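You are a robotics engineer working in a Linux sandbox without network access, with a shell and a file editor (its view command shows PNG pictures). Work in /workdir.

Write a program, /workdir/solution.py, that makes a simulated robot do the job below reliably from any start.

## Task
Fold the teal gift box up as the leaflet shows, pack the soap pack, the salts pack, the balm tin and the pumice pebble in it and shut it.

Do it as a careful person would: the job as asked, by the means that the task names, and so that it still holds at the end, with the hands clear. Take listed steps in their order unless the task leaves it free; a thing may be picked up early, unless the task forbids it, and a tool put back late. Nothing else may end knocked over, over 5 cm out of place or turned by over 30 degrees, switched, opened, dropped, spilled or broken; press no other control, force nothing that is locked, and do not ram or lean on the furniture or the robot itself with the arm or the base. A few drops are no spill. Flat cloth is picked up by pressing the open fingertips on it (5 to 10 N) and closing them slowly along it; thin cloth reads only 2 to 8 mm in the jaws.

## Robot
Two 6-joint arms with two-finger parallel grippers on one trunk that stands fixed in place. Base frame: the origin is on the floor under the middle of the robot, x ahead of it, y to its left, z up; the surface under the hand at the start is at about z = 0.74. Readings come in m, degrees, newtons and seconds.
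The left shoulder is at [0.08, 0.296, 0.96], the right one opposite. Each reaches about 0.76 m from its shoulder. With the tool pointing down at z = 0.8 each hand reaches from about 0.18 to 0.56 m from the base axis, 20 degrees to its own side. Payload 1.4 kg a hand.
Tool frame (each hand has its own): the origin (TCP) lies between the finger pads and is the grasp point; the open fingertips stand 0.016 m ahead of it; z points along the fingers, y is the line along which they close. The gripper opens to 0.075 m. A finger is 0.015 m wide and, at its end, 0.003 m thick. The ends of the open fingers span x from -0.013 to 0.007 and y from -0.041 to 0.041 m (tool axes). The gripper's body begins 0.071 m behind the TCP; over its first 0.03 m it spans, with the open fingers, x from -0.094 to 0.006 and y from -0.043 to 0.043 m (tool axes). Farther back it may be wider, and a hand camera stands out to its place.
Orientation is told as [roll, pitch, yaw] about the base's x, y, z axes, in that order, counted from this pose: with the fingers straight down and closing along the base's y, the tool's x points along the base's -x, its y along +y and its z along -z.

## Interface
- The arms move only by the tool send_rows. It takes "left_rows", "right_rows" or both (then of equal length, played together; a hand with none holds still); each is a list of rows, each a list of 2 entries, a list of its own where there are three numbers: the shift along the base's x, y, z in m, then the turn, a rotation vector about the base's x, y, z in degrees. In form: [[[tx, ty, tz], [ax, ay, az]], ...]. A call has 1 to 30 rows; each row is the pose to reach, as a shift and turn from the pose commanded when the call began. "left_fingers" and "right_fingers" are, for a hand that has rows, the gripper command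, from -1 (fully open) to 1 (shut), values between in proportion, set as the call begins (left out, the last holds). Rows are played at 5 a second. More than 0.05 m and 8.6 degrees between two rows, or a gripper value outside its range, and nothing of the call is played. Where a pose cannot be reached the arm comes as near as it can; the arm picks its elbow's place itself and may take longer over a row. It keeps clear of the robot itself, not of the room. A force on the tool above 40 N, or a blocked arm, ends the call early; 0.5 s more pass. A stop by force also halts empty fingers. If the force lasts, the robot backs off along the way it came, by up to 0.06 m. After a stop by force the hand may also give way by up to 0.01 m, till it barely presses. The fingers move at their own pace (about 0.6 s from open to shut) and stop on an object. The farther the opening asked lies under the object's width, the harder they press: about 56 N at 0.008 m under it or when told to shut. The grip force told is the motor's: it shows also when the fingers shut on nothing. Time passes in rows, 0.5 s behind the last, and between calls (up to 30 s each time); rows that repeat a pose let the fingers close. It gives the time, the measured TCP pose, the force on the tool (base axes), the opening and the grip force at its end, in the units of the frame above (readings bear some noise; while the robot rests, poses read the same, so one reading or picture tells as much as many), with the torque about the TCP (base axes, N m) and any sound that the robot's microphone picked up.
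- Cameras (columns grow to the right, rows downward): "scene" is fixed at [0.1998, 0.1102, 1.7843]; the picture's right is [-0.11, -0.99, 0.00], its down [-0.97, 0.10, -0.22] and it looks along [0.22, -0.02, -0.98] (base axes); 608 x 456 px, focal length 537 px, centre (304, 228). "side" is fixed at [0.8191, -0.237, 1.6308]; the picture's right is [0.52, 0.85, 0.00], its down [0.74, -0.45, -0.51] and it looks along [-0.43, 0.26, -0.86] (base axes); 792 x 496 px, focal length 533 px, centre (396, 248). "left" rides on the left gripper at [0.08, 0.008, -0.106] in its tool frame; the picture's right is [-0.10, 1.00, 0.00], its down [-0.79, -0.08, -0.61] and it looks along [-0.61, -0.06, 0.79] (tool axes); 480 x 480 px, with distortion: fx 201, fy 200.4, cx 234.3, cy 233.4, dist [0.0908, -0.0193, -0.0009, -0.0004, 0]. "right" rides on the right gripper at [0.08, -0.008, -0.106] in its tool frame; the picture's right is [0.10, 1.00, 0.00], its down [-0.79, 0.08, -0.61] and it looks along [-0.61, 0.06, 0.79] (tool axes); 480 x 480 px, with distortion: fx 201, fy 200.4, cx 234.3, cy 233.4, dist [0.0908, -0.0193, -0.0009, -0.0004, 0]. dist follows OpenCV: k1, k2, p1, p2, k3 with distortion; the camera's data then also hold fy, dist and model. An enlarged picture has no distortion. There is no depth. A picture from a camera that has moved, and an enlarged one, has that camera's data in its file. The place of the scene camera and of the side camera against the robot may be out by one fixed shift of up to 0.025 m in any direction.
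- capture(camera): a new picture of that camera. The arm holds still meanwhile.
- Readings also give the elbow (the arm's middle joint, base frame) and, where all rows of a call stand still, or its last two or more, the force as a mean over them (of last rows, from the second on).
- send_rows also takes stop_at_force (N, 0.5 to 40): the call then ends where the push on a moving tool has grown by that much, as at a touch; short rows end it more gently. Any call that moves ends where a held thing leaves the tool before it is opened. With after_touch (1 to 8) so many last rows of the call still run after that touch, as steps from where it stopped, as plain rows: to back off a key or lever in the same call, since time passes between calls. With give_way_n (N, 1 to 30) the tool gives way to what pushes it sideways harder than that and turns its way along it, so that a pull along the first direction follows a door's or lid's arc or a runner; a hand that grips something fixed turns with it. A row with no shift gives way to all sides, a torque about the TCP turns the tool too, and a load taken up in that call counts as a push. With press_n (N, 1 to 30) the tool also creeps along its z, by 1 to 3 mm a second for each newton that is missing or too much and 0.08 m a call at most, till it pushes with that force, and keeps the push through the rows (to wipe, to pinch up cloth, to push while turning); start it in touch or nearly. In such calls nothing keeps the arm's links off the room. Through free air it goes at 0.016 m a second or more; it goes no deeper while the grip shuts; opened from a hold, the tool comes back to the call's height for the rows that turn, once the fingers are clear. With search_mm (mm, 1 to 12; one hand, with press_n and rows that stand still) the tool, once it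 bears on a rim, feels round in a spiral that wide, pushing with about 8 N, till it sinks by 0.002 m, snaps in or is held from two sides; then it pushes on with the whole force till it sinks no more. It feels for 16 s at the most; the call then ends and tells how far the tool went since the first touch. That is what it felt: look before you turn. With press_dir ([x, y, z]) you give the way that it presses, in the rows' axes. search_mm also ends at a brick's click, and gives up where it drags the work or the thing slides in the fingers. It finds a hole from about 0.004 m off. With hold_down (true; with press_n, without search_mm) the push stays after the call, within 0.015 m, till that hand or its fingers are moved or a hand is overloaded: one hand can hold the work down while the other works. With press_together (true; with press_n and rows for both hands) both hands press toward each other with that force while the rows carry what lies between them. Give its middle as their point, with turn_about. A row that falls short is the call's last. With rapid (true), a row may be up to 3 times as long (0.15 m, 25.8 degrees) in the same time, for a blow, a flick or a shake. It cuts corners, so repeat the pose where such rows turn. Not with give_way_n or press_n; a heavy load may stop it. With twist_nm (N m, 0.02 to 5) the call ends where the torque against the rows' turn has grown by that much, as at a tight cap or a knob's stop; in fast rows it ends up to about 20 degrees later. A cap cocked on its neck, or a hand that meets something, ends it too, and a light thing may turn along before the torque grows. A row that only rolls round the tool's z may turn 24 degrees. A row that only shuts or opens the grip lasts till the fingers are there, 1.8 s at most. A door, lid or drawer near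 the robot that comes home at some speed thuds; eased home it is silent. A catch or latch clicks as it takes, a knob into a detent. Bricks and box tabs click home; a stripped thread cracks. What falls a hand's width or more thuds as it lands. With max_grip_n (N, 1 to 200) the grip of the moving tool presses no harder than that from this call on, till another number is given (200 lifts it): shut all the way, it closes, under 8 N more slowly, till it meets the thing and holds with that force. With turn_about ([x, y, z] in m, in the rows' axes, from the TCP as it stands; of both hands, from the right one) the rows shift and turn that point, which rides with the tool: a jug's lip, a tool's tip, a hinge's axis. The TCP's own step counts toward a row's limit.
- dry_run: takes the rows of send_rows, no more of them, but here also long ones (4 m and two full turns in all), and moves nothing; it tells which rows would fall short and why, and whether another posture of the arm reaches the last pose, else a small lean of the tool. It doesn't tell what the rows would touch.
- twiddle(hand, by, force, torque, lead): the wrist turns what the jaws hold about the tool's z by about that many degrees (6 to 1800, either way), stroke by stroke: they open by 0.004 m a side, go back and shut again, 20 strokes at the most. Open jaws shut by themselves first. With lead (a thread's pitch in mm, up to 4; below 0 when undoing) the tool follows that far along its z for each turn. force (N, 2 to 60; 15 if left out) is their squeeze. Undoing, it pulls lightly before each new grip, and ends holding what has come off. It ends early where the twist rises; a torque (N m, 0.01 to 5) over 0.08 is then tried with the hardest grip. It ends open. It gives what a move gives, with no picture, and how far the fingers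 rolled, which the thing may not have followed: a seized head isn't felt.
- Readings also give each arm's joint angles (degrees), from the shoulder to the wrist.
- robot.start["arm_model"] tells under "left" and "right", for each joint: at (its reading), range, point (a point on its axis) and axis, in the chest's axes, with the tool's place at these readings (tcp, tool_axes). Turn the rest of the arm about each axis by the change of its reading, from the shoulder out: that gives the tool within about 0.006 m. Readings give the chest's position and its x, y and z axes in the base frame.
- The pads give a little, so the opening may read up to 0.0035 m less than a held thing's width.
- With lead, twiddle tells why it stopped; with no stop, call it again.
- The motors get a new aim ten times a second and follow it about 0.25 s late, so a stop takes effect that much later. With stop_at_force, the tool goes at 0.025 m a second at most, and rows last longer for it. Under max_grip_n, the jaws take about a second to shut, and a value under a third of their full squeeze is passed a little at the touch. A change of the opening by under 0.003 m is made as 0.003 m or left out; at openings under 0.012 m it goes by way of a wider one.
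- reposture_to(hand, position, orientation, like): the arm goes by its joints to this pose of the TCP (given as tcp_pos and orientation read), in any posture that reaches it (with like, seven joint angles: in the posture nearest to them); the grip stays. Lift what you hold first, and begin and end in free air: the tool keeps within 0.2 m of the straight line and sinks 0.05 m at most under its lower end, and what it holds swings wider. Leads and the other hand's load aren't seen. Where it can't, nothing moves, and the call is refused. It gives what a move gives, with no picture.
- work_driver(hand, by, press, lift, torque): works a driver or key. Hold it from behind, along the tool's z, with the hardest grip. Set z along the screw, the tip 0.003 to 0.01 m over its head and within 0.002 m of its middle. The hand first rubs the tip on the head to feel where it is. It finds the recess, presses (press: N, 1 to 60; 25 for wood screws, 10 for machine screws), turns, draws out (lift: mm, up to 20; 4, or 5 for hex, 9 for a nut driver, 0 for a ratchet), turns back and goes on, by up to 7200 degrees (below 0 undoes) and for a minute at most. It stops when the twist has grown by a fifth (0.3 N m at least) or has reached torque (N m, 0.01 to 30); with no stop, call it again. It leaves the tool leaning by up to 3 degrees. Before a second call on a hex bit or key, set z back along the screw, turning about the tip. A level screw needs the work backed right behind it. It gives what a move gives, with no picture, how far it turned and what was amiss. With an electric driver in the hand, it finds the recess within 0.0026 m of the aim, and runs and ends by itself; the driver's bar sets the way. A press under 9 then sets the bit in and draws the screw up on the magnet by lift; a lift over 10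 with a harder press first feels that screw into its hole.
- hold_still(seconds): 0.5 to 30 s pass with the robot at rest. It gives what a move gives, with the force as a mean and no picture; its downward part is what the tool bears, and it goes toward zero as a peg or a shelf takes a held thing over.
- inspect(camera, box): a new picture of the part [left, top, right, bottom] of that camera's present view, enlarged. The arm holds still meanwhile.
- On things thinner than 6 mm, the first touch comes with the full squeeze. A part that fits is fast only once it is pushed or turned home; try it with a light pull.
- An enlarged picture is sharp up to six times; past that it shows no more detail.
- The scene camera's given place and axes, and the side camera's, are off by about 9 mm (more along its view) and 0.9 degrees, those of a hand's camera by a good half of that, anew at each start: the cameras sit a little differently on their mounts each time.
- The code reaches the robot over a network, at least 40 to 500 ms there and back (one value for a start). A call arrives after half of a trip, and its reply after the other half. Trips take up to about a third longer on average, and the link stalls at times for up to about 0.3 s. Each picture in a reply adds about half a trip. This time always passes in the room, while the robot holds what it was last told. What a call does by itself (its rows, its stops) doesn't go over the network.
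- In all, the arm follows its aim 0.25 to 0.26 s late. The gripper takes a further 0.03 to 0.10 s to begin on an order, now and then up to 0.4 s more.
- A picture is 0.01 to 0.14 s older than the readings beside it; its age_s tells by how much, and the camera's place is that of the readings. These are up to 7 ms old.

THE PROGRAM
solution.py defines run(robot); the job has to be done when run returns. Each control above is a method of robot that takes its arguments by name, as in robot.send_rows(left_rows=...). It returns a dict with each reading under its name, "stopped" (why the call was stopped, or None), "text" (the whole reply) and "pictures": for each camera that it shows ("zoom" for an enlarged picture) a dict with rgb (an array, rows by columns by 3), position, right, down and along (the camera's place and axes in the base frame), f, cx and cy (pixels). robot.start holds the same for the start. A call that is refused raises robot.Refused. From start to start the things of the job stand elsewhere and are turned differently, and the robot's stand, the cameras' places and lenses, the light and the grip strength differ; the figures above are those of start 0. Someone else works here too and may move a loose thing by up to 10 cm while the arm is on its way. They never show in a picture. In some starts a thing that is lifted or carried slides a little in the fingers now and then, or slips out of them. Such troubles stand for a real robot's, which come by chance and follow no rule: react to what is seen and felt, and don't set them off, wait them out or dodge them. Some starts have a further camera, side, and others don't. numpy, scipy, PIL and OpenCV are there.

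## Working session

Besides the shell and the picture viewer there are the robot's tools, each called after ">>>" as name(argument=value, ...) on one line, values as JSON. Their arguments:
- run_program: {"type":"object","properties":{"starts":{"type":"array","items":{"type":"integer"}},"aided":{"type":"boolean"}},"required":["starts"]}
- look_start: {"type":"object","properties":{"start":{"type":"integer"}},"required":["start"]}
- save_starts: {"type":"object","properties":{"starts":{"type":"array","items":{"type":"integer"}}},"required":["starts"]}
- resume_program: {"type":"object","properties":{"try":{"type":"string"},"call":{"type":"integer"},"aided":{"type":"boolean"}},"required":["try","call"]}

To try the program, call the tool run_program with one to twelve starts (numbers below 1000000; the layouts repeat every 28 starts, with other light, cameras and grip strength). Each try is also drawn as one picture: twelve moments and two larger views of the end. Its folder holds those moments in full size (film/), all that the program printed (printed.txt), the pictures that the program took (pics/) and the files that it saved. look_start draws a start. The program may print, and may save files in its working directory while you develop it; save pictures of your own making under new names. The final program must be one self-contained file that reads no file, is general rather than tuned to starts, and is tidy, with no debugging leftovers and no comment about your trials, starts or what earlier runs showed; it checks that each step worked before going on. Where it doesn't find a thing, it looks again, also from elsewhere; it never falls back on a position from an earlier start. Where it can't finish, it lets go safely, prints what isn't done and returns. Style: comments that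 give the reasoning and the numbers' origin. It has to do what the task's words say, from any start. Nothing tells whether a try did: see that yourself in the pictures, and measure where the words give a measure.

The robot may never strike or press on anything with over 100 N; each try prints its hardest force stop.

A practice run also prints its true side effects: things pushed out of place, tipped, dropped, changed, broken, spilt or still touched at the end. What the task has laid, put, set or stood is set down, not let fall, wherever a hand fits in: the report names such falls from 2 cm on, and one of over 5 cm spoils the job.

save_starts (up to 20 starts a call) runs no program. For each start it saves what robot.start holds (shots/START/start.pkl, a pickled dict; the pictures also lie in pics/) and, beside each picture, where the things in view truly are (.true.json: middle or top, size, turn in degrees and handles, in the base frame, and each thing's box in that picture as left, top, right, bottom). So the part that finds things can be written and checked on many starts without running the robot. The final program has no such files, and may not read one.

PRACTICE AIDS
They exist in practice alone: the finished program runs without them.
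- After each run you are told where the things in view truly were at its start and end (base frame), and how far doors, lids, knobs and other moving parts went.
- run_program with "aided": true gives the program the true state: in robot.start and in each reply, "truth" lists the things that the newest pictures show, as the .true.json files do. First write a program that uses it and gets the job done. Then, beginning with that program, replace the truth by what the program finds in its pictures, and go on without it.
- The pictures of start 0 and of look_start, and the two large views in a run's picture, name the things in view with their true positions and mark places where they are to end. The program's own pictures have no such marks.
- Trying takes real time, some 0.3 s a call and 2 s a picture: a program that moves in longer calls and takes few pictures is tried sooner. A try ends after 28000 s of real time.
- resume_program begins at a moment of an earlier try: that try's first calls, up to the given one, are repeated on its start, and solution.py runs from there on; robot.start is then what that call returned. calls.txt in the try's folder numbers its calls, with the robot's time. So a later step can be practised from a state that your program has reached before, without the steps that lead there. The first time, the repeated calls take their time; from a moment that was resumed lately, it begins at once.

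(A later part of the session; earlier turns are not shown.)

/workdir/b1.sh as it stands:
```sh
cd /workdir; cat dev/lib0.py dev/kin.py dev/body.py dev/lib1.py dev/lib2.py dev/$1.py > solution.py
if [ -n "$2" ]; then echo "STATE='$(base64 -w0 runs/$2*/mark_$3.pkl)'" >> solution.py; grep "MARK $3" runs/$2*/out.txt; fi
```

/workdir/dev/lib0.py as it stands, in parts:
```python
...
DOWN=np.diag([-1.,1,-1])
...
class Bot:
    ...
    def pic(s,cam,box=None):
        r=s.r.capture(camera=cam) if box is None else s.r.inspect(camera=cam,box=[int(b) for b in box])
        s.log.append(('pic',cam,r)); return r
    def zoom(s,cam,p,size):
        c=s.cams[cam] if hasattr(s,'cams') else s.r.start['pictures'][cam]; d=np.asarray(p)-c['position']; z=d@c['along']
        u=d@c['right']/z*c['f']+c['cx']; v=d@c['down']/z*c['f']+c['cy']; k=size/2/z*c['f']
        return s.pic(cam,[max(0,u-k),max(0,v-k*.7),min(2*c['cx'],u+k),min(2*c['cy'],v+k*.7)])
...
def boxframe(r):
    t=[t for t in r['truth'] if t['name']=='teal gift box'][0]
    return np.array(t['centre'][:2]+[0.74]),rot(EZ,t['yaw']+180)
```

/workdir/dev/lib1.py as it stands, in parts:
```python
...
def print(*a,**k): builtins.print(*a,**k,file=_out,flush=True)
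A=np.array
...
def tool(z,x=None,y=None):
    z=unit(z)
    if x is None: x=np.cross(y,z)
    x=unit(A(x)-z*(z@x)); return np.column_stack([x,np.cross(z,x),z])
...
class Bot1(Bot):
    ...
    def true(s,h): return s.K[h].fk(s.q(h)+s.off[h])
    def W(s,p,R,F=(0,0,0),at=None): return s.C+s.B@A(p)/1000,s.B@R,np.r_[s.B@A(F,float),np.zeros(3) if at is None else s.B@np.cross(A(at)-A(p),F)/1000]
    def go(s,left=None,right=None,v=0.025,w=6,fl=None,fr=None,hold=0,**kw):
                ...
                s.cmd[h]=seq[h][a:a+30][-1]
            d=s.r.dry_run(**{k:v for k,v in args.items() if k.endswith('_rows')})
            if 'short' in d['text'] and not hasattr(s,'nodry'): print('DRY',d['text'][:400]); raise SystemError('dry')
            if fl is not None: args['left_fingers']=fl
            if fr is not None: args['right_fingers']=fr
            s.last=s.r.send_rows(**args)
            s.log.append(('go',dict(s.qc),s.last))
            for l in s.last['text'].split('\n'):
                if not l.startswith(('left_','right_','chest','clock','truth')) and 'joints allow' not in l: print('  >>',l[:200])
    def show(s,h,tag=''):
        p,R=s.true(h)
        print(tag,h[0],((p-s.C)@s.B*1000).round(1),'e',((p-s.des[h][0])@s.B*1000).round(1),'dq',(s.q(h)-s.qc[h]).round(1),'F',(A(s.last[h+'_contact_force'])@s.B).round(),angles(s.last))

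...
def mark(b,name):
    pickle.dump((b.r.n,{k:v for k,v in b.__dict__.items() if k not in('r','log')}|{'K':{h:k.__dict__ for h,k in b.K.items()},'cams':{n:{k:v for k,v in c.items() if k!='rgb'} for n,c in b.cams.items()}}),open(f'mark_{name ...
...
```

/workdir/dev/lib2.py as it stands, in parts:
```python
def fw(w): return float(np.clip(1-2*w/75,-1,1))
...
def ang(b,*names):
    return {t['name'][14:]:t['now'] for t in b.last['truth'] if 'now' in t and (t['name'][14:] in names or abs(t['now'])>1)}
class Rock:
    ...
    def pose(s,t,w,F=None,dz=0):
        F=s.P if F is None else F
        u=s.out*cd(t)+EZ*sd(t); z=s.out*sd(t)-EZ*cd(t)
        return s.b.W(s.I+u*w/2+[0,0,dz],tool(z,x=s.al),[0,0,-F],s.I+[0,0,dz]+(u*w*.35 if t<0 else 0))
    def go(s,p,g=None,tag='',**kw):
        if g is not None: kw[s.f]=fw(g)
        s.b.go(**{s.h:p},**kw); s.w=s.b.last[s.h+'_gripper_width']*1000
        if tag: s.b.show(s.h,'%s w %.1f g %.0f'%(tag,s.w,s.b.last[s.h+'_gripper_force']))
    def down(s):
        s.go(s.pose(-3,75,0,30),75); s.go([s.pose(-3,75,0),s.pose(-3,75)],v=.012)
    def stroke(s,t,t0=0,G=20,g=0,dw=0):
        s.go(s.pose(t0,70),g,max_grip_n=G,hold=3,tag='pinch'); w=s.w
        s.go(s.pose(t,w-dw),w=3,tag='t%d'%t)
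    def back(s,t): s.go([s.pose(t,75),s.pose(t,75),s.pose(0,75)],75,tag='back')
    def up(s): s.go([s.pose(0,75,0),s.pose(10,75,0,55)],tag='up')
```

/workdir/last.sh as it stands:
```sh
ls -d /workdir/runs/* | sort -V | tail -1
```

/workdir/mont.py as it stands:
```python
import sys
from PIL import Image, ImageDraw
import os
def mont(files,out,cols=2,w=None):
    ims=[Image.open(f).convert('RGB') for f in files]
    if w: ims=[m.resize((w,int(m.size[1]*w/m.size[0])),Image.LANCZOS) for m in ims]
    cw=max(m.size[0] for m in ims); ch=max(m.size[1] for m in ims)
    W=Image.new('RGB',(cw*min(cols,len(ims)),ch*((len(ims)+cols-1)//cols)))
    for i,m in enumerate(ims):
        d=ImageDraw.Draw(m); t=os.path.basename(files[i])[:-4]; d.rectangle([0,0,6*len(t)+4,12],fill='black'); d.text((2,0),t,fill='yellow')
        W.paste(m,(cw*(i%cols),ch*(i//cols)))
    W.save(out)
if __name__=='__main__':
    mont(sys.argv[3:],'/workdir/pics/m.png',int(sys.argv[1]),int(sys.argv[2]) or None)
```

```bash
cd /workdir && cat $(./last.sh)/out.txt | cut -c1-260; ls $(./last.sh)/pics | tr '\n' ' '
```

```text
pinch w 67.0 g 14 l [111.8  -0.4  -4.8] e [-0.6 -0.4 -6. ] dq [-0.3 -7.9 -3.7  7.4  3.7  0.1] F [ 0.  0. 25.] {'box': ([0.387, 0.063, 0.741], -159.0, 0)}
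t20 w 62.2 g 9 l [106.8  -0.4   6.8] e [-2.2 -0.4 -7.7] dq [-0.8 -7.2 -4.6 -0.4  6.  -4.2] F [ 5. -3. 22.] {'left side': 30.9, 'box': ([0.387, 0.063, 0.741], -159.0, 0)}
back w 74.9 g 0 l [125.4   1.   -2.5] e [10.4  1.  -5.5] dq [ 0.3 -9.6 -3.6  6.8  3.5  0.5] F [-2.  2. 30.] {'left side': 10.5, 'box': ([0.387, 0.062, 0.741], -159.0, 0)}
MARK a 12
pinch w 57.8 g 10 l [115.9  -0.9  -2.7] e [ 3.4 -0.9 -5.7] dq [-0.2 -7.3 -3.9  8.3  1.7 -0.4] F [ 4. -3. 24.] {'left side': 10.5, 'box': ([0.387, 0.062, 0.741], -159.0, 0)}
t35 w 50.2 g 7 l [105.5  -1.3   9.9] e [ 7.2 -1.3 -7.7] dq [-2.1 -6.9 -5.3 -6.6 11.3 -7.1] F [ 9. -5. 22.] {'left side': 49.6, 'box': ([0.386, 0.062, 0.741], -159.0, 0)}
back w 74.9 g 0 l [129.2  -0.6  -2.5] e [14.2 -0.6 -5.5] dq [ 0.3 -9.8 -3.2  5.6  4.1  0.7] F [-1.  2. 30.] {'left side': 19.7, 'box': ([0.38, 0.058, 0.742], -158.0, 0)}
pinch w 44.6 g 16 l [114.6  -2.9  -2.8] e [ 2.1 -2.9 -5.8] dq [-0.2 -7.7 -3.2  7.6  1.  -0.3] F [-3.  4. 24.] {'left side': 17.2, 'box': ([0.381, 0.058, 0.742], -158.0, 0)}
t35 w 43.4 g 10 l [102.5  -4.4   8.3] e [12.9 -4.4 -3.1] dq [-2.3 -7.1 -5.4 -7.9 13.2 -8. ] F [10. -4. 22.] {'left side': 53.3, 'box': ([0.381, 0.058, 0.741], -158.0, 0)}
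back w 74.9 g 0 l [126.9  -1.9  -2.3] e [11.9 -1.9 -5.3] dq [ 0.4 -9.4 -4.1  6.5  3.6  0.9] F [-2.  1. 30.] {'left side': 24.1, 'box': ([0.378, 0.056, 0.741], -158.0, 0)}
pinch w 43.0 g 10 l [112.2  -3.7  -2.7] e [-0.3 -3.7 -5.7] dq [-0.1 -7.2 -4.2  8.6  0.6  0.2] F [ 3. -2. 25.] {'left side': 24.3, 'box': ([0.379, 0.056, 0.742], -158.0, 0)}
t40 w 40.8 g 9 l [97.4 -7.4  9. ] e [ 9.2 -7.4 -3. ] dq [-2.1 -7.5 -5.4 -8.4 13.7 -7.7] F [10. -4. 23.] {'left side': 66.2, 'box': ([0.379, 0.056, 0.741], -158.0, 0)}
back w 74.4 g 0 l [124.3  -4.6  -2.8] e [ 9.3 -4.6 -5.8] dq [ 0.6 -9.9 -3.1  5.6  3.   1.3] F [-2.  0. 29.] {'left side': 33.5, 'box': ([0.377, 0.055, 0.741], -158.0, 0)}
MARK b 32
close w 43.9 g 12 l [104.3  -8.1   1.8] e [14.4 -8.1 -3.4] dq [-1.2 -7.6 -4.2 -1.8  6.4 -3. ] F [ 5. -2. 23.] {'left side': 33.5, 'box': ([0.377, 0.055, 0.742], -158.0, 0)}
open w 69.4 g 0 l [120.   -4.2   2.7] e [ 8.  -4.2 -6.3] dq [ 0.5 -9.3 -4.1  1.   6.1 -0.3] F [-2.  1. 28.] {'left side': 32.6, 'box': ([0.377, 0.055, 0.741], -158.0, 0)}
close w 44.4 g 6 l [104.4  -7.4   1.5] e [19.5 -7.4 -2.8] dq [-1.6 -7.4 -4.7 -2.4  7.5 -3.3] F [ 8. -2. 24.] {'left side': 31.7, 'box': ([0.377, 0.055, 0.741], -158.0, 0)}
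open w 68.9 g 0 l [120.2  -5.1   3.1] e [ 8.3 -5.1 -6. ] dq [ 0.5 -9.  -4.8  1.5  6.2 -0.2] F [-3.  1. 28.] {'left side': 31.7, 'box': ([0.377, 0.055, 0.741], -158.0, 0)}
close w 44.4 g 11 l [103.4  -7.5   1.4] e [22.  -7.5 -2.3] dq [-1.9 -7.2 -5.2 -2.5  7.9 -3.6] F [ 5.  1. 24.] {'left side': 31.6, 'box': ([0.377, 0.055, 0.741], -158.0, 0)}
open w 68.9 g 0 l [117.9  -5.5   1.6] e [ 5.9 -5.5 -7.5] dq [ 0.5 -8.9 -4.8  1.7  5.7 -0.3] F [-2.  2. 28.] {'left side': 31.5, 'box': ([0.376, 0.054, 0.741], -158.0, 0)}
close w 45.1 g 10 l [99.4 -8.1  5.8] e [18.3 -8.1  1.2] dq [-2.1 -7.3 -5.6 -6.8 12.6 -5.9] F [ 9. -2. 25.] {'left side': 31.6, 'box': ([0.376, 0.054, 0.742], -158.0, 0)}
open w 68.9 g 0 l [113.5  -4.    8.1] e [ 4.3 -4.  -9.7] dq [ 0.6 -8.6 -4.4 -5.2 12.3 -2.1] F [-2.  1. 28.] {'left side': 31.5, 'box': ([0.375, 0.054, 0.741], -158.0, 0)}
close w 20.6 g 0 l [86.2 -7.6 -1.6] e [ 5.6 -7.6 -7.2] dq [-1.6 -8.3 -5.5 -8.7 15.9 -6.1] F [ 5. -2. 26.] {'left side': 31.4, 'box': ([0.376, 0.054, 0.741], -158.0, 0)}
open w 68.4 g 0 l [107.2  -6.6  17.9] e [ 2.9 -6.6 -7.6] dq [-0.4 -6.7 -4.2 -9.4 14.2 -2.9] F [ 2. -0. 21.] {'left side': 31.4, 'box': ([0.376, 0.054, 0.741], -158.0, 0)}
back w 74.9 g 0 l [124.4  -6.1  -2.9] e [ 9.4 -6.1 -5.9] dq [ 0.7 -9.6 -3.7  5.9  2.9  0.8] F [-3.  1. 28.] {'left side': 25.1, 'box': ([0.376, 0.054, 0.742], -158.0, 0)}
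up w 74.9 g 0 l [113.8  -3.9  70.4] e [-0.6 -3.9  5.9] dq [-0.3  1.1 -1.2  1.3 -1.5 -1. ] F [ 7. -6.  0.] {'left side': 25.6, 'box': ([0.375, 0.054, 0.742], -158.0, 0)}
 l [114.6  -2.6  71. ] e [ 0.1 -2.6  6.5] dq [-0.2  1.  -1.   1.2 -0.7 -0.6] F [ 5. -7.  1.] {'left side': 25.6, 'box': ([0.375, 0.054, 0.742], -158.0, 0)}
MARK c 57
000_left.json 000_left.png 000_right.json 000_right.png 000_scene.json 000_scene.png 000_side.json 000_side.png 036_left.json 036_left.png 037_zoom.json 037_zoom.png 
```

```bash
cd /workdir && python3 - <<'E'
s=open('dev/lib2.py').read()
s=s.replace("        if tag: s.b.show(s.h,'%s w %.1f g %.0f'%(tag,s.w,s.b.last[s.h+'_gripper_force']))","        if tag: s.show(tag)\n    def show(s,tag):\n        b=s.b; p,R=b.true(s.h); C,B=boxframe(b.last); y=R[:,1]*np.sign(R[:,1]@B@s.out); s.w=b.last[s.h+'_gripper_width']*1000\n        print(tag,'T%.1f w %.1f g %.0f t %.1f'%(b.last['clock'],s.w,b.last[s.h+'_gripper_force'],np.degrees(np.arcsin(y[2]))),'I',((p-C)@B*1000-y@B*s.w/2).round(1),'F',(A(b.last[s.h+'_contact_force'])@B).round(),ang(b),C[:2])")
open('dev/lib2.py','w').write(s)
E
cat > dev/e7.py <<'E'
def main(b):
    b.go(right=(A([.25,-.3,1.]),DOWN))
    r=Rock(b,'left',[101.5,0,0],[1,0,0],1,a=24,P=26)
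    r.down()
    for t0,t,G in ((-3,18,14),(0,30,10),(0,35,10),(0,35,10)):
        r.stroke(t,t0,G=G); w=r.w
        if t0==0:
            for i in range(2): b.last=b.r.hold_still(seconds=4); r.show('hold')
        r.go(r.pose(t,w+8),w+8,hold=3,tag='ease')
        r.go(r.pose(t,75),75,hold=3,tag='open')
        r.go(r.pose(t/2,75),w=3,tag='half')
        r.go(r.pose(0,75),w=3,tag='back')
    r.up()
    mark(b,'c')
E
./b1.sh e7
```

```text
(no output)
```

>>> run_program(starts=[0], aided=true)

```text
start 0: the program ran to its end; ended at 97 s after 62 calls; force stops 1, the hardest at 40 N; side effects: none; picture: runs/022_start0/film.png
truly, at the start (base frame, m): teal gift box middle [0.386, 0.062, 0.741], turned -159.0 degrees; soap pack middle [0.326, 0.433, 0.751], turned -120.0 degrees; teal gift box inside top [0.387, 0.061, 0.743], turned -159.0 degrees; salts pack middle [0.531, -0.302, 0.751], turned -141.0 degrees; balm tin middle [0.316, -0.292, 0.75], turned 1.0 degrees; pumice pebble middle [0.446, 0.416, 0.751], turned 67.0 degrees; teal gift box inner wall middle [0.325, 0.221, 0.741], turned to 0.0 degrees (shut 90.0, open 0.0); teal gift box right back ear middle [0.311, -0.091, 0.741], turned to 0.0 degrees (shut 90.0, open 0.0); teal gift box wall top middle [0.335, 0.196, 0.741], turned to -0.0 degrees (shut 90.0, open 0.0); teal gift box front wall middle [0.344, 0.17, 0.741], turned to -0.0 degrees (shut 90.0, open 0.0); teal gift box right lid wing middle [0.361, -0.194, 0.741], turned to 0.0 degrees (shut 90.0, open 0.0); teal gift box back wall middle [0.428, -0.046, 0.741], turned to -0.0 degrees (shut 90.0, open 0.0); teal gift box right side middle [0.269, 0.017, 0.741], turned to 0.0 degrees (shut 90.0, open 0.0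); teal gift box left front ear middle [0.461, 0.217, 0.741], turned to -0.0 degrees (shut 90.0, open 0.0); teal gift box right front ear middle [0.227, 0.126, 0.741], turned to -0.0 degrees (shut 90.0, open 0.0); teal gift box lid middle [0.468, -0.149, 0.741], turned to 0.0 degrees (shut 90.0, open 0.0)
truly, at the end (base frame, m): teal gift box middle [0.412, 0.048, 0.741], turned -158.0 degrees; soap pack middle [0.326, 0.433, 0.751], turned -120.0 degrees; teal gift box inside top [0.413, 0.047, 0.743], turned -158.0 degrees; salts pack middle [0.533, -0.311, 0.751], turned -153.0 degrees; balm tin middle [0.316, -0.292, 0.75], turned 1.0 degrees; pumice pebble middle [0.446, 0.416, 0.751], turned 67.0 degrees; teal gift box left side middle [0.528, 0.094, 0.749], turned to 17.6 degrees (shut 90.0, open 0.0); teal gift box left back ear middle [0.57, -0.013, 0.749], turned to 0.0 degrees (shut 90.0, open 0.0); gift box leaflet middle [0.728, 0.098, 0.873], turned -94.0 degrees; teal gift box left front ear middle [0.484, 0.203, 0.749], turned to -0.0 degrees (shut 90.0, open 0.0); teal gift box back wall middle [0.455, -0.059, 0.742], turned to 0.0 degrees (shut 90.0, open 0.0); teal gift box front wall middle [0.369, 0.156, 0.742], turned to 0.0 degrees (shut 90.0, open 0.0); teal gift box left lid wing middle [0.604, -0.122, 0.742], turned to 0.0 degrees (shut 90.0, open 0.0); teal gift box wall top middle [0.359, 0.181, 0.742], turned to -0.0 degrees (shut 90.0, open 0.0); teal gift box inner wall middle [0.349, 0.206, 0.742], turned to 0.0 degrees (shut 90.0, open 0.0); teal gift box lid middle [0.496, -0.162, 0.741], turned to -0.0 degrees (shut 90.0, open 0.0)
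truly, parts that move: teal gift box inner wall turns from 90 (shut) to 0 (open) degrees: 0 at the start, 0 to 0 on the way, 0 at the end; teal gift box right back ear turns from 90 (shut) to 0 (open) degrees: 0 at the start, 0 to 0 on the way, 0 at the end; teal gift box wall top turns from 90 (shut) to 0 (open) degrees: -0 at the start, -0 to -0 on the way, -0 at the end; teal gift box front wall turns from 90 (shut) to 0 (open) degrees: -0 at the start, -0 to 0.1 on the way, 0 at the end; teal gift box right lid wing turns from 90 (shut) to 0 (open) degrees: 0 at the start, 0 to 0 on the way, 0 at the end; teal gift box back wall turns from 90 (shut) to 0 (open) degrees: -0 at the start, -0 to -0 on the way, 0 at the end; teal gift box right side turns from 90 (shut) to 0 (open) degrees: 0 at the start, 0 to 0 on the way, 0 at the end; teal gift box left front ear turns from 90 (shut) to 0 (open) degrees: -0 at the start, -0 to -0 on the way, -0 at the end
```

```bash
cd /workdir && cat $(./last.sh)/out.txt | cut -c1-260
```

```text
pinch T11.2 w 67.4 g 14 t -2.6 I [76.1  0.3 -2.4] F [-1.  2. 22.] {} [0.388 0.063]
t18 T14.5 w 65.3 g 10 t 16.4 I [74.  -0.3 -2.3] F [ 6. -4. 20.] {'left side': 28.0} [0.388 0.063]
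ease T16.6 w 72.5 g 0 t 17.4 I [75.4 -1.  -1.9] F [-2.  4. 24.] {'left side': 8.7} [0.388 0.063]
open T18.5 w 72.5 g 0 t 17.3 I [75.8 -0.1 -1.9] F [-1.  3. 23.] {'left side': 8.7} [0.388 0.063]
half T20.4 w 72.7 g 0 t 9.4 I [77.6  1.4 -2.5] F [-3.  2. 25.] {'left side': 8.7} [0.388 0.063]
back T22.2 w 73.2 g 0 t 0.5 I [78.6  1.8 -3.1] F [-3.  4. 25.] {'left side': 8.7} [0.388 0.063]
pinch T24.3 w 66.7 g 13 t 0.1 I [77.2  0.2 -1.8] F [ 5. -5. 21.] {'left side': 11.5} [0.388 0.063]
t30 T27.6 w 53.3 g 7 t 28.2 I [82.8 -1.1 -2.2] F [ 6. -3. 19.] {'left side': 45.3} [0.385 0.061]
hold T32.5 w 53.0 g 7 t 28.4 I [83.2 -0.5 -2.2] F [ 6. -1. 18.] {'left side': 45.4} [0.385 0.061]
hold T36.6 w 49.4 g 1 t 29.6 I [94.1 -4.   3.6] F [-0.  1.  3.] {'left side': 38.2} [0.381 0.059]
  >> stops so far: 1, the hardest at 40 N
ease T38.6 w 60.7 g 0 t 30.8 I [94.6 -4.1  4.3] F [ 2. -3.  3.] {'left side': 23.1} [0.38  0.058]
  >> stops so far: 1, the hardest at 40 N
open T40.6 w 74.6 g 0 t 29.5 I [93.6 -2.8  3.9] F [-5.  7.  2.] {'left side': 23.1} [0.378 0.056]
  >> stops so far: 1, the hardest at 40 N
half T42.8 w 74.9 g 0 t 18.3 I [94.5 -1.2  1.9] F [-8.  9.  7.] {'left side': 23.1} [0.383 0.056]
  >> stops so far: 1, the hardest at 40 N
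back T45.1 w 74.9 g 1 t 10.0 I [101.   -6.5   1. ] F [-12.   9.   8.] {'left side': 23.1} [0.404 0.057]
  >> stops so far: 1, the hardest at 40 N
pinch T47.1 w 57.4 g 0 t 9.4 I [102.   -7.2   2.5] F [ 5. -6.  6.] {'left side': 22.7} [0.41  0.059]
  >> stops so far: 1, the hardest at 40 N
t35 T50.7 w 0.0 g 11 t 32.0 I [107.8  -3.6   7.2] F [ 4. -6. -0.] {'left side': 17.3} [0.381 0.057]
hold T55.5 w 0.0 g 11 t 32.2 I [107.7  -2.9   6.5] F [ 3. -6. -1.] {'left side': 17.3} [0.381 0.057]
hold T60.4 w 0.0 g 11 t 32.2 I [107.   -3.1   6.9] F [ 2. -6. -1.] {'left side': 17.3} [0.381 0.057]
  >> stops so far: 1, the hardest at 40 N
ease T62.5 w 7.4 g 0 t 35.2 I [99.4 -2.6  3.2] F [ 4. -6.  5.] {'left side': 17.2} [0.38  0.056]
  >> stops so far: 1, the hardest at 40 N
open T64.7 w 74.9 g 0 t 32.5 I [96.  -2.9  4. ] F [-4.  8.  3.] {'left side': 17.7} [0.375 0.05 ]
  >> stops so far: 1, the hardest at 40 N
half T67.1 w 74.9 g 0 t 19.9 I [98.2 -2.4  2.6] F [-6.  8.  8.] {'left side': 17.7} [0.378 0.05 ]
  >> stops so far: 1, the hardest at 40 N
back T69.5 w 74.9 g 0 t 10.2 I [102.9  -5.5   1.4] F [-9.  8.  6.] {'left side': 17.7} [0.406 0.051]
  >> stops so far: 1, the hardest at 40 N
pinch T71.7 w 54.5 g 0 t 10.1 I [104.6  -5.6   3.1] F [-0. -0.  5.] {'left side': 17.5} [0.415 0.053]
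  >> stops so far: 1, the hardest at 40 N
t35 T75.2 w 0.0 g 29 t 32.0 I [107.   -3.9   6.5] F [ 4. -8. -1.] {'left side': 16.6} [0.382 0.054]
hold T80.1 w 0.0 g 30 t 32.2 I [106.9  -4.2   7. ] F [ 4. -7. -1.] {'left side': 16.6} [0.382 0.054]
hold T84.9 w 0.0 g 30 t 32.1 I [106.3  -3.    6.1] F [ 3. -6. -1.] {'left side': 16.6} [0.382 0.054]
  >> stops so far: 1, the hardest at 40 N
ease T87.0 w 7.4 g 0 t 34.8 I [97.1 -3.   2.1] F [ 4. -4.  5.] {'left side': 17.6} [0.381 0.054]
  >> stops so far: 1, the hardest at 40 N
open T89.3 w 74.4 g 0 t 32.7 I [97.  -1.8  4. ] F [-3.  6.  2.] {'left side': 17.7} [0.375 0.047]
  >> stops so far: 1, the hardest at 40 N
half T91.6 w 74.6 g 0 t 19.4 I [98.4 -1.6  2.3] F [-6.  9.  7.] {'left side': 17.7} [0.378 0.047]
  >> stops so far: 1, the hardest at 40 N
back T94.0 w 74.6 g 0 t 10.8 I [103.5  -4.4   1.3] F [-10.  10.   8.] {'left side': 17.6} [0.41  0.048]
  >> stops so far: 1, the hardest at 40 N
up T96.9 w 74.6 g 0 t 23.6 I [124.2 -24.1 118.3] F [ 7. -7.  1.] {'left side': 17.6} [0.412 0.048]
MARK c 62
```

```bash
cd /workdir
cat > dev/e7.py <<'E'
def main(b):
    b.go(right=(A([.25,-.3,1.]),DOWN))
    r=Rock(b,'left',[101.5,0,0],[1,0,0],1,a=24,P=17)
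    r.down()
    for t0,t,G,dw in ((-3,20,13,2),(0,45,7,10),(0,55,6,8),(0,55,6,8),(0,55,8,4)):
        r.stroke(t,t0,G=G,dw=dw); w=r.w
        if w<20: break
        r.go(r.pose(t,75),75,hold=3,tag='open')
        r.go(r.pose(0,75),tag='back')
        mark(b,'s%d'%b.r.n)
    b.pic('left'); b.zoom('side',b.W(r.c,np.eye(3))[0],.25)
    mark(b,'b')
    r.go(r.pose(t,75),75,hold=3,tag='open')
E
python3 - <<'E'
s=open('/workdir/dev/lib1.py').read()
s=s.replace("print('  >>',l[:200])","print('  >>',l[:200])\n            if s.last['stopped']: raise SystemError(s.last['stopped'])")
open('/workdir/dev/lib1.py','w').write(s)
E
./b1.sh e7
```

```text
(no output)
```

>>> run_program(starts=[0], aided=true)

```text
start 0: the program ran to its end; ended at 45 s after 32 calls; force stops 1, the hardest at 40 N; side effects: gift box is still touched; picture: runs/023_start0/film.png
truly, at the start (base frame, m): teal gift box middle [0.386, 0.062, 0.741], turned -159.0 degrees; soap pack middle [0.326, 0.433, 0.751], turned -120.0 degrees; teal gift box inside top [0.387, 0.061, 0.743], turned -159.0 degrees; salts pack middle [0.531, -0.302, 0.751], turned -141.0 degrees; balm tin middle [0.316, -0.292, 0.75], turned 1.0 degrees; pumice pebble middle [0.446, 0.416, 0.751], turned 67.0 degrees; teal gift box inner wall middle [0.325, 0.221, 0.741], turned to 0.0 degrees (shut 90.0, open 0.0); teal gift box right back ear middle [0.311, -0.091, 0.741], turned to 0.0 degrees (shut 90.0, open 0.0); teal gift box wall top middle [0.335, 0.196, 0.741], turned to -0.0 degrees (shut 90.0, open 0.0); teal gift box front wall middle [0.344, 0.17, 0.741], turned to -0.0 degrees (shut 90.0, open 0.0); teal gift box right lid wing middle [0.361, -0.194, 0.741], turned to 0.0 degrees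 (shut 90.0, open 0.0); teal gift box back wall middle [0.428, -0.046, 0.741], turned to -0.0 degrees (shut 90.0, open 0.0); teal gift box right side middle [0.269, 0.017, 0.741], turned to 0.0 degrees (shut 90.0, open 0.0); teal gift box left front ear middle [0.461, 0.217, 0.741], turned to -0.0 degrees (shut 90.0, open 0.0); teal gift box right front ear middle [0.227, 0.126, 0.741], turned to -0.0 degrees (shut 90.0, open 0.0); teal gift box lid middle [0.468, -0.149, 0.741], turned to 0.0 degrees (shut 90.0, open 0.0)
truly, at the end (base frame, m): teal gift box middle [0.376, 0.054, 0.741], turned -157.0 degrees; soap pack middle [0.326, 0.433, 0.751], turned -120.0 degrees; teal gift box inside top [0.377, 0.052, 0.743], turned -157.0 degrees; salts pack middle [0.531, -0.302, 0.751], turned -141.0 degrees; balm tin middle [0.316, -0.292, 0.75], turned 1.0 degrees; pumice pebble middle [0.446, 0.416, 0.751], turned 67.0 degrees; teal gift box left side middle [0.487, 0.102, 0.755], turned to 34.8 degrees (shut 90.0, open 0.0); teal gift box left back ear middle [0.533, -0.004, 0.755], turned to 0.0 degrees (shut 90.0, open 0.0); teal gift box left front ear middle [0.441, 0.21, 0.755], turned to -0.0 degrees (shut 90.0, open 0.0); teal gift box back wall middle [0.422, -0.052, 0.742], turned to 0.0 degrees (shut 90.0, open 0.0); teal gift box front wall middle [0.33, 0.16, 0.742], turned to 0.0 degrees (shut 90.0, open 0.0); teal gift box wall top middle [0.319, 0.185, 0.742], turned to -0.0 degrees (shut 90.0, open 0.0); teal gift box inner wall middle [0.309, 0.21, 0.742], turned to -0.0 degrees (shut 90.0, open 0.0); gift box leaflet middle [0.727, 0.098, 0.873], turned -94.0 degrees; teal gift box left lid wing middle [0.573, -0.111, 0.742], turned to 0.0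 degrees (shut 90.0, open 0.0); teal gift box lid middle [0.465, -0.154, 0.742], turned to -0.0 degrees (shut 90.0, open 0.0)
truly, parts that move: teal gift box inner wall turns from 90 (shut) to 0 (open) degrees: 0 at the start, 0 to 0 on the way, -0 at the end; teal gift box right back ear turns from 90 (shut) to 0 (open) degrees: 0 at the start, 0 to 0 on the way, 0 at the end; teal gift box wall top turns from 90 (shut) to 0 (open) degrees: -0 at the start, -0 to -0 on the way, -0 at the end; teal gift box front wall turns from 90 (shut) to 0 (open) degrees: -0 at the start, -0 to 0.1 on the way, 0 at the end; teal gift box right lid wing turns from 90 (shut) to 0 (open) degrees: 0 at the start, 0 to 0 on the way, 0 at the end; teal gift box back wall turns from 90 (shut) to 0 (open) degrees: -0 at the start, -0 to -0 on the way, 0 at the end; teal gift box right side turns from 90 (shut) to 0 (open) degrees: 0 at the start, 0 to 0 on the way, 0 at the end; teal gift box left front ear turns from 90 (shut) to 0 (open) degrees: -0 at the start, -0 to -0 on the way, -0 at the end
```

```bash
cd /workdir && cat $(./last.sh)/out.txt | cut -c1-260
```

```text
pinch T11.3 w 61.0 g 8 t -2.3 I [83.3  0.7 -1. ] F [ 1. -1. 13.] {} [0.386 0.062]
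t20 T14.7 w 37.7 g 0 t 20.5 I [96.2 -1.7  1.4] F [ 4. -2. 10.] {'left side': 6.4} [0.382 0.059]
open T16.6 w 73.9 g 0 t 22.1 I [96.1 -1.9 -0.4] F [-1.  2. 17.] {'left side': 6.4} [0.381 0.058]
back T18.6 w 74.4 g 0 t 3.2 I [98.   0.5 -1.8] F [-3.  5. 16.] {'left side': 6.4} [0.381 0.058]
MARK s14 14
pinch T21.1 w 47.0 g 5 t 0.8 I [97.8 -0.1 -0.1] F [ 3. -2. 13.] {'left side': 6.5} [0.383 0.059]
t45 T25.3 w 43.7 g 5 t 43.4 I [95.3 -4.3  0.3] F [ 6. -1. 16.] {'left side': 47.4} [0.372 0.054]
open T27.2 w 73.9 g 0 t 44.6 I [95.9 -3.5  1.5] F [ 1.  1. 10.] {'left side': 19.8} [0.372 0.054]
back T30.1 w 74.6 g 0 t 2.0 I [100.5   0.6  -1.4] F [-4.  6. 17.] {'left side': 17.5} [0.372 0.054]
MARK s22 22
pinch T32.7 w 47.5 g 0 t -0.3 I [99.8  0.1  0. ] F [ 5. -3. 12.] {'left side': 16.5} [0.376 0.054]
t55 T38.2 w 41.0 g 11 t 54.7 I [93.2 -4.1 -0.6] F [ 3. -1. 18.] {'left side': 74.1} [0.376 0.054]
open T40.1 w 73.9 g 0 t 54.6 I [94.  -5.2  1.3] F [ 4. -2.  9.] {'left side': 36.5} [0.376 0.054]
back T43.4 w 74.9 g 0 t 2.3 I [98.3  0.4 -2.1] F [-3.  4. 17.] {'left side': 34.8} [0.376 0.054]
MARK s30 30
  >> stops so far: 1, the hardest at 40 N
  >> stopped in row 2 (left hand): the force on the tool passed its limit at 40 N (the readings are from after the stop); the commanded pose is now the measured one
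s.b.last[s.h+'_gripper_width']*1000
    ~~~~~~^^^^^^^^^^^^^^^^
  File "solution.py", line 176, in go
    if s.last['stopped']: raise SystemError(s.last['stopped'])
                          ^^^^^^^^^^^^^^^^^^^^^^^^^^^^^^^^^^^^
SystemError: stopped in row 2 (left hand): the force on the tool passed its limit at 40 N (the readings are from after the stop); the commanded pose is now the measured one
```

```bash
cd /workdir && python3 - <<'E'
import pickle
L=pickle.load(open('runs/023_start0/log.pkl','rb'))
print(L[-1][2]['text'][:1500])
E
tail -5 runs/023_start0/calls.txt | cut -c1-300
cat > dev/e8.py <<'E'
def main(b):
    b.C,b.B=boxframe(b.last)
    r=Rock(b,'left',[101.5,0,0],[1,0,0],1,a=4,P=8)
    r.go([r.pose(0,75,0,5),r.pose(0,75)],tag='re')
    for t0,t,G,dw in ((0,62,12,2),(0,62,12,2)):
        r.go(r.pose(t0,40),20,max_grip_n=G,hold=3,tag='pinch'); w=r.w
        r.go(r.pose(t,w-dw),w=4,tag='t%d'%t)
        b.last=b.r.hold_still(seconds=10); r.show('hold')
        r.go(r.pose(t,60),75,hold=3,tag='open')
        r.go(r.pose(0,75),tag='back')
        mark(b,'s%d'%b.r.n)
    b.pic('left'); b.zoom('side',b.W(r.c,np.eye(3))[0],.25)
    r.go(r.pose(-5,10,0,3),0,max_grip_n=20,hold=5,tag='pinch')
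    mark(b,'b')
E
./b1.sh e8 023 s30
```

```text
clock: 44.8
left_tcp_pos: [0.5019, 0.0995, 0.7605]
left_orientation: [2.6, -1.6, -67.9]
left_contact_force: [-1.7, 0.7, 1.4]
left_moment: [0.01, 0.0, 0.01]
left_gripper_width: 0.0718
left_gripper_force: 0.1
left_joint angles: [28.0, 66.4, 0.0, 52.1, 58.6, 91.0, -39.8]
left_elbow: [0.291, 0.177, 1.0659]
right_tcp_pos: [0.2479, -0.2986, 1.0244]
right_orientation: [0.5, -1.2, -2.6]
right_contact_force: [0.6, 0.1, -0.3]
right_moment: [0.0, 0.0, 0.01]
right_gripper_width: 0.0749
right_gripper_force: 0.0
right_joint angles: [-0.4, -9.0, 0.0, 102.5, 85.3, 89.6, 2.2]
right_elbow: [0.0388, -0.3001, 1.221]
left joints allow a turn about the tool's z of: [70.0, -160.0]
chest position: [0.0, 0.0002, 0.9601]
chest axes: [[1.0, 0.0, 0.0001], [0.0, 1.0, 0.0], [-0.0001, 0.0, 1.0]]
stops so far: 1, the hardest at 40 N
stopped in row 2 (left hand): the force on the tool passed its limit at 40 N (the readings are from after the stop); the commanded pose is now the measured one
28 40.1 s send_rows
29 40.5 s dry_run
30 43.4 s send_rows
31 43.7 s dry_run
32 44.8 s send_rows
MARK s30 30
```

>>> resume_program(try="023_start0", call=30, aided=true)

```text
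start 0: the program ran to its end; ended at 45 s after 2 calls; force stops 1, the hardest at 40 N; side effects: gift box is still touched; picture: runs/024_start0/film.png
truly, at the start (base frame, m): teal gift box middle [0.386, 0.062, 0.741], turned -159.0 degrees; soap pack middle [0.326, 0.433, 0.751], turned -120.0 degrees; teal gift box inside top [0.387, 0.061, 0.743], turned -159.0 degrees; salts pack middle [0.531, -0.302, 0.751], turned -141.0 degrees; balm tin middle [0.316, -0.292, 0.75], turned 1.0 degrees; pumice pebble middle [0.446, 0.416, 0.751], turned 67.0 degrees; teal gift box inner wall middle [0.325, 0.221, 0.741], turned to 0.0 degrees (shut 90.0, open 0.0); teal gift box right back ear middle [0.311, -0.091, 0.741], turned to 0.0 degrees (shut 90.0, open 0.0); teal gift box wall top middle [0.335, 0.196, 0.741], turned to -0.0 degrees (shut 90.0, open 0.0); teal gift box front wall middle [0.344, 0.17, 0.741], turned to -0.0 degrees (shut 90.0, open 0.0); teal gift box right lid wing middle [0.361, -0.194, 0.741], turned to 0.0 degrees (shut 90.0, open 0.0); teal gift box back wall middle [0.428, -0.046, 0.741], turned to -0.0 degrees (shut 90.0, open 0.0); teal gift box right side middle [0.269, 0.017, 0.741], turned to 0.0 degrees (shut 90.0, open 0.0); teal gift box left front ear middle [0.461, 0.217, 0.741], turned to -0.0 degrees (shut 90.0, open 0.0); teal gift box right front ear middle [0.227, 0.126, 0.741], turned to -0.0 degrees (shut 90.0, open 0.0); teal gift box lid middle [0.468, -0.149, 0.741], turned to 0.0 degrees (shut 90.0, open 0.0)
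truly, at the end (base frame, m): teal gift box middle [0.376, 0.054, 0.741], turned -157.0 degrees; soap pack middle [0.326, 0.433, 0.751], turned -120.0 degrees; teal gift box inside top [0.376, 0.052, 0.743], turned -157.0 degrees; salts pack middle [0.531, -0.302, 0.751], turned -141.0 degrees; balm tin middle [0.316, -0.292, 0.75], turned 1.0 degrees; pumice pebble middle [0.446, 0.416, 0.751], turned 67.0 degrees; teal gift box left side middle [0.487, 0.102, 0.755], turned to 34.8 degrees (shut 90.0, open 0.0); teal gift box left back ear middle [0.533, -0.004, 0.755], turned to 0.0 degrees (shut 90.0, open 0.0); teal gift box left front ear middle [0.441, 0.21, 0.755], turned to -0.0 degrees (shut 90.0, open 0.0); teal gift box back wall middle [0.422, -0.052, 0.742], turned to 0.0 degrees (shut 90.0, open 0.0); teal gift box front wall middle [0.33, 0.16, 0.742], turned to 0.0 degrees (shut 90.0, open 0.0); teal gift box wall top middle [0.319, 0.185, 0.742], turned to -0.0 degrees (shut 90.0, open 0.0); gift box leaflet middle [0.727, 0.098, 0.873], turned -94.0 degrees; teal gift box inner wall middle [0.309, 0.21, 0.742], turned to -0.0 degrees (shut 90.0, open 0.0); teal gift box left lid wing middle [0.573, -0.111, 0.742], turned to 0.0 degrees (shut 90.0, open 0.0); teal gift box lid middle [0.465, -0.154, 0.742], turned to -0.0 degrees (shut 90.0, open 0.0)
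truly, parts that move: teal gift box inner wall turns from 90 (shut) to 0 (open) degrees: 0 at the start, 0 to 0 on the way, -0 at the end; teal gift box right back ear turns from 90 (shut) to 0 (open) degrees: 0 at the start, 0 to 0 on the way, 0 at the end; teal gift box wall top turns from 90 (shut) to 0 (open) degrees: -0 at the start, -0 to -0 on the way, -0 at the end; teal gift box front wall turns from 90 (shut) to 0 (open) degrees: -0 at the start, -0 to 0.1 on the way, 0 at the end; teal gift box right lid wing turns from 90 (shut) to 0 (open) degrees: 0 at the start, 0 to 0 on the way, 0 at the end; teal gift box back wall turns from 90 (shut) to 0 (open) degrees: -0 at the start, -0 to -0 on the way, 0 at the end; teal gift box right side turns from 90 (shut) to 0 (open) degrees: 0 at the start, 0 to 0 on the way, 0 at the end; teal gift box left front ear turns from 90 (shut) to 0 (open) degrees: -0 at the start, -0 to -0 on the way, -0 at the end
```

```bash
cd /workdir && cat $(./last.sh)/out.txt | cut -c1-260; ls $(./last.sh)/pics
```

```text
  >> stops so far: 1, the hardest at 40 N
  >> stopped in row 3 (left hand): the force on the tool passed its limit at 40 N (the readings are from after the stop); the commanded pose is now the measured one
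s.b.last[s.h+'_gripper_width']*1000
    ~~~~~~^^^^^^^^^^^^^^^^
  File "solution.py", line 176, in go
    if s.last['stopped']: raise SystemError(s.last['stopped'])
                          ^^^^^^^^^^^^^^^^^^^^^^^^^^^^^^^^^^^^
SystemError: stopped in row 3 (left hand): the force on the tool passed its limit at 40 N (the readings are from after the stop); the commanded pose is now the measured one
ls: cannot access '/workdir/runs/024_start0/pics': No such file or directory
```

```bash
cd /workdir && ls runs/024_start0/film runs/021_start0/pics; python3 mont.py 2 700 runs/021_start0/pics/036_left.png runs/021_start0/pics/037_zoom.png
```

```text
runs/021_start0/pics:
000_left.json
000_left.png
000_right.json
000_right.png
000_scene.json
000_scene.png
000_side.json
000_side.png
036_left.json
036_left.png
037_zoom.json
037_zoom.png

runs/024_start0/film:
00_0s.png
01_7s.png
02_7s.png
03_12s.png
04_17s.png
05_25s.png
06_25s.png
07_30s.png
08_38s.png
09_43s.png
10_43s.png
11_45s.png
```

View /workdir/pics/m.png

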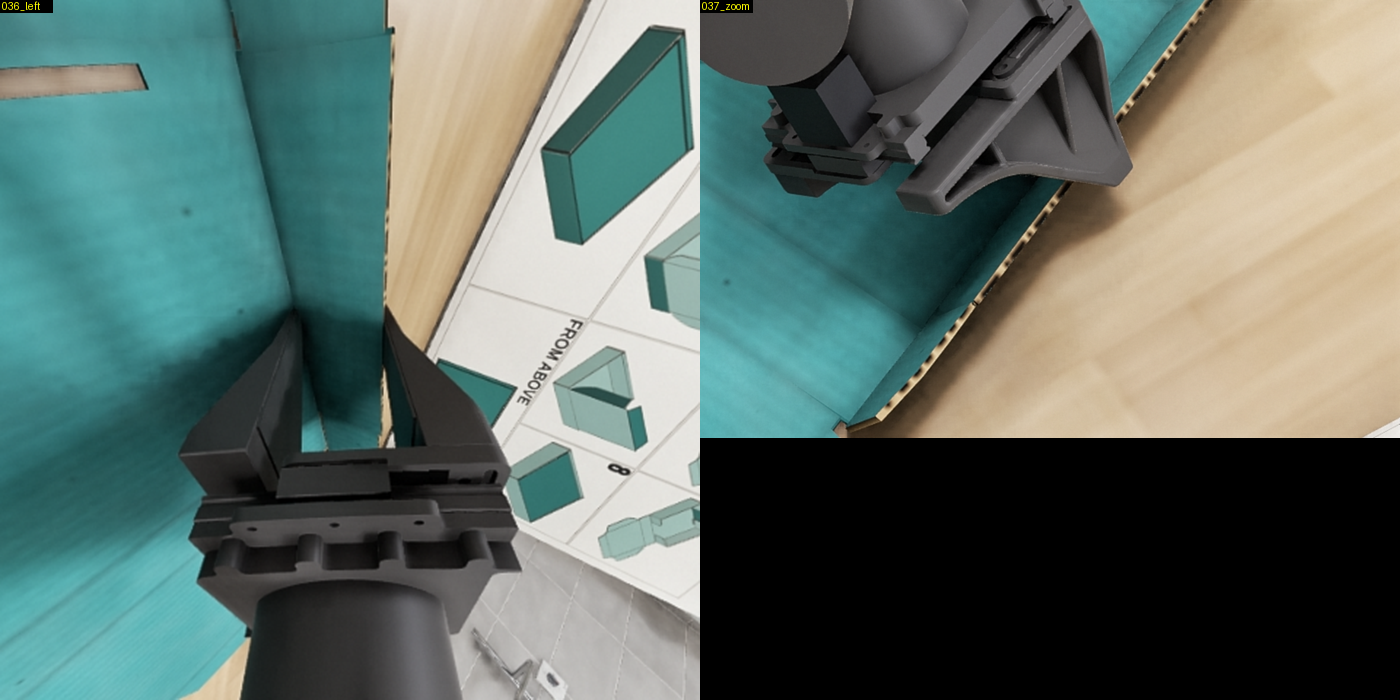

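```bash
cd /workdir && cat > dev/e8.py <<'E'
def main(b):
    b.go(right=(A([.25,-.3,1.]),DOWN))
    h='left'; R=tool([0,0,-1],x=[0,1,0])
    for c,z in (([20,0,0],3),([20,240,0],0)):
        p=A(c)+[0,0,z]
        b.go(left=b.W(p+[0,0,25],R),fl=-1)
        for P in (0,5,10,16,24):
            b.go(left=[b.W(p,R),b.W(p,R,[0,0,-P])],v=.01); b.show(h,'P%d'%P)
            for w in (65,55):
                b.go(left=b.des[h],fl=fw(w),hold=3); print('   ',w,b.last['left_gripper_width'],b.last['left_gripper_force'],b.last['left_contact_force'])
            if P in(0,24) and z: b.pic('left',[150,170,330,270])
            b.go(left=b.W(p+[0,0,15],R)); b.go(left=b.W(p+[0,0,25],R),fl=-1)
E
./b1.sh e8
```

```text
(no output)
```

>>> run_program(starts=[0], aided=true)

```text
start 0: the program ran to its end; ended at 111 s after 108 calls; force stops 0; side effects: none; picture: runs/025_start0/film.png
truly, at the start (base frame, m): teal gift box middle [0.386, 0.062, 0.741], turned -159.0 degrees; soap pack middle [0.326, 0.433, 0.751], turned -120.0 degrees; teal gift box inside top [0.387, 0.061, 0.743], turned -159.0 degrees; salts pack middle [0.531, -0.302, 0.751], turned -141.0 degrees; balm tin middle [0.316, -0.292, 0.75], turned 1.0 degrees; pumice pebble middle [0.446, 0.416, 0.751], turned 67.0 degrees; teal gift box inner wall middle [0.325, 0.221, 0.741], turned to 0.0 degrees (shut 90.0, open 0.0); teal gift box right back ear middle [0.311, -0.091, 0.741], turned to 0.0 degrees (shut 90.0, open 0.0); teal gift box wall top middle [0.335, 0.196, 0.741], turned to -0.0 degrees (shut 90.0, open 0.0); teal gift box front wall middle [0.344, 0.17, 0.741], turned to -0.0 degrees (shut 90.0, open 0.0); teal gift box right lid wing middle [0.361, -0.194, 0.741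], turned to 0.0 degrees (shut 90.0, open 0.0); teal gift box back wall middle [0.428, -0.046, 0.741], turned to -0.0 degrees (shut 90.0, open 0.0); teal gift box right side middle [0.269, 0.017, 0.741], turned to 0.0 degrees (shut 90.0, open 0.0); teal gift box left front ear middle [0.461, 0.217, 0.741], turned to -0.0 degrees (shut 90.0, open 0.0); teal gift box right front ear middle [0.227, 0.126, 0.741], turned to -0.0 degrees (shut 90.0, open 0.0); teal gift box lid middle [0.468, -0.149, 0.741], turned to 0.0 degrees (shut 90.0, open 0.0)
truly, at the end (base frame, m): teal gift box middle [0.385, 0.061, 0.742], turned -159.0 degrees; soap pack middle [0.326, 0.433, 0.751], turned -120.0 degrees; teal gift box inside top [0.385, 0.059, 0.743], turned -159.0 degrees; salts pack middle [0.531, -0.302, 0.751], turned -141.0 degrees; balm tin middle [0.316, -0.292, 0.75], turned 1.0 degrees; pumice pebble middle [0.446, 0.416, 0.751], turned 67.0 degrees; teal gift box inner wall middle [0.323, 0.219, 0.742], turned to -0.0 degrees (shut 90.0, open 0.0); teal gift box wall top middle [0.333, 0.194, 0.742], turned to 0.0 degrees (shut 90.0, open 0.0); teal gift box front wall middle [0.343, 0.169, 0.742], turned to 0.1 degrees (shut 90.0, open 0.0); teal gift box left front ear middle [0.459, 0.216, 0.742], turned to 0.0 degrees (shut 90.0, open 0.0); teal gift box right front ear middle [0.225, 0.125, 0.742], turned to 0.0 degrees (shut 90.0, open 0.0); teal gift box left side middle [0.502, 0.106, 0.742], turned to 0.1 degrees (shut 90.0, open 0.0); teal gift box right side middle [0.268, 0.015, 0.742], turned to 0.0 degrees (shut 90.0, open 0.0); teal gift box right lid wing middle [0.36, -0.195, 0.742], turned to 0.0 degrees (shut 90.0, open 0.0); teal gift box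 back wall middle [0.427, -0.047, 0.742], turned to 0.0 degrees (shut 90.0, open 0.0); teal gift box right back ear middle [0.309, -0.092, 0.742], turned to 0.0 degrees (shut 90.0, open 0.0)
truly, parts that move: teal gift box inner wall turns from 90 (shut) to 0 (open) degrees: 0 at the start, 0 to 0 on the way, -0 at the end; teal gift box right back ear turns from 90 (shut) to 0 (open) degrees: 0 at the start, 0 to 0 on the way, 0 at the end; teal gift box wall top turns from 90 (shut) to 0 (open) degrees: -0 at the start, -0 to -0 on the way, 0 at the end; teal gift box front wall turns from 90 (shut) to 0 (open) degrees: -0 at the start, -0 to 0.1 on the way, 0.1 at the end; teal gift box right lid wing turns from 90 (shut) to 0 (open) degrees: 0 at the start, 0 to 0 on the way, 0 at the end; teal gift box back wall turns from 90 (shut) to 0 (open) degrees: -0 at the start, -0 to -0 on the way, 0 at the end; teal gift box right side turns from 90 (shut) to 0 (open) degrees: 0 at the start, 0 to 0 on the way, 0 at the end; teal gift box left front ear turns from 90 (shut) to 0 (open) degrees: -0 at the start, -0 to -0 on the way, 0 at the end
```

```bash
cd /workdir && cat $(./last.sh)/out.txt | cut -c1-130; python3 mont.py 2 700 $(./last.sh)/pics/*zoom.png
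```

```text
P0 l [19.4 -1.4  4.5] e [-0.6 -1.4  1.5] dq [-0.4 -1.5 -0.7  1.   0.5  0.7] F [ 1. -1.  2.] {'box': ([0.386, 0.062, 0.741], -159.0
    65 0.065 0.1 [0.1, -0.4, 4.0]
    55 0.055 0.0 [-0.6, 0.7, 3.2]
P5 l [16.4  0.3  1.4] e [-3.6  0.3 -1.6] dq [-0.2 -2.7 -0.9  1.7  1.2  0.4] F [ 2. -2.  8.] {'box': ([0.386, 0.062, 0.741], -159.0
    65 0.065 1.0 [1.2, -0.2, 9.4]
    55 0.0552 0.3 [-1.5, 2.3, 8.7]
P10 l [16.9 -1.1  0.5] e [-3.1 -1.1 -2.5] dq [-0.2 -3.9 -1.9  2.7  1.8  0.4] F [ 1. -2. 13.] {'box': ([0.385, 0.061, 0.741], -159.
    65 0.0655 3.6 [3.0, -2.5, 14.7]
    55 0.0559 2.9 [3.7, -3.6, 14.5]
P16 l [16.6 -0.7 -0.5] e [-3.4 -0.7 -3.5] dq [-0.1 -5.4 -2.6  3.7  2.8  0.4] F [ 1. -3. 18.] {'box': ([0.385, 0.061, 0.741], -159.
    65 0.0655 4.2 [2.7, -0.6, 18.3]
    55 0.0557 5.5 [2.3, -2.1, 18.2]
P24 l [16.   0.4 -2.7] e [-4.   0.4 -5.7] dq [-0.1 -7.2 -4.   5.5  3.9  0.3] F [ 1. -2. 25.] {'box': ([0.385, 0.061, 0.741], -159.
    65 0.0665 6.7 [1.2, -0.5, 26.0]
    55 0.0557 7.0 [1.2, -2.4, 25.9]
P0 l [ 15.  242.5   0. ] e [-5.   2.5  0. ] dq [ 0.3 -1.4 -0.4  1.8  0.5  0.9] F [-2. -1.  7.] {'box': ([0.385, 0.061, 0.742], -15
    65 0.0648 0.0 [-1.3, -0.4, 7.1]
    55 0.0547 0.4 [0.2, -0.4, 6.8]
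P5 l [ 15.7 241.6  -0.2] e [-4.3  1.6 -0.2] dq [ 0.3 -2.1 -1.2  2.5  1.5  0.3] F [-1. -2. 10.] {'box': ([0.385, 0.061, 0.742], -15
    65 0.0646 0.0 [-2.6, -1.3, 10.8]
    55 0.0557 2.5 [0.4, -1.9, 10.5]
P10 l [ 15.4 241.7  -0.9] e [-4.6  1.7 -0.9] dq [ 0.3 -2.8 -1.6  2.7  2.6  0.3] F [ 1. -2. 17.] {'box': ([0.385, 0.061, 0.742], -1
    65 0.0648 0.6 [0.1, -0.5, 15.1]
    55 0.0557 4.9 [1.3, -1.6, 16.3]
P16 l [ 14.9 241.5  -1.3] e [-5.1  1.5 -1.3] dq [ 0.2 -3.8 -2.   3.2  3.6  0.2] F [-1. -0. 21.] {'box': ([0.385, 0.061, 0.742], -1
    65 0.0655 0.6 [1.4, -2.0, 20.4]
    55 0.0562 8.7 [1.8, -1.4, 20.4]
P24 l [ 11.1 242.1  -2.1] e [-8.9  2.1 -2.1] dq [ 0.3 -5.3 -2.3  3.9  5.1  0.1] F [-1. -0. 28.] {'box': ([0.385, 0.061, 0.742], -1
    65 0.065 0.0 [-1.7, -0.8, 27.3]
    55 0.0569 10.4 [-0.3, -1.2, 26.4]
```

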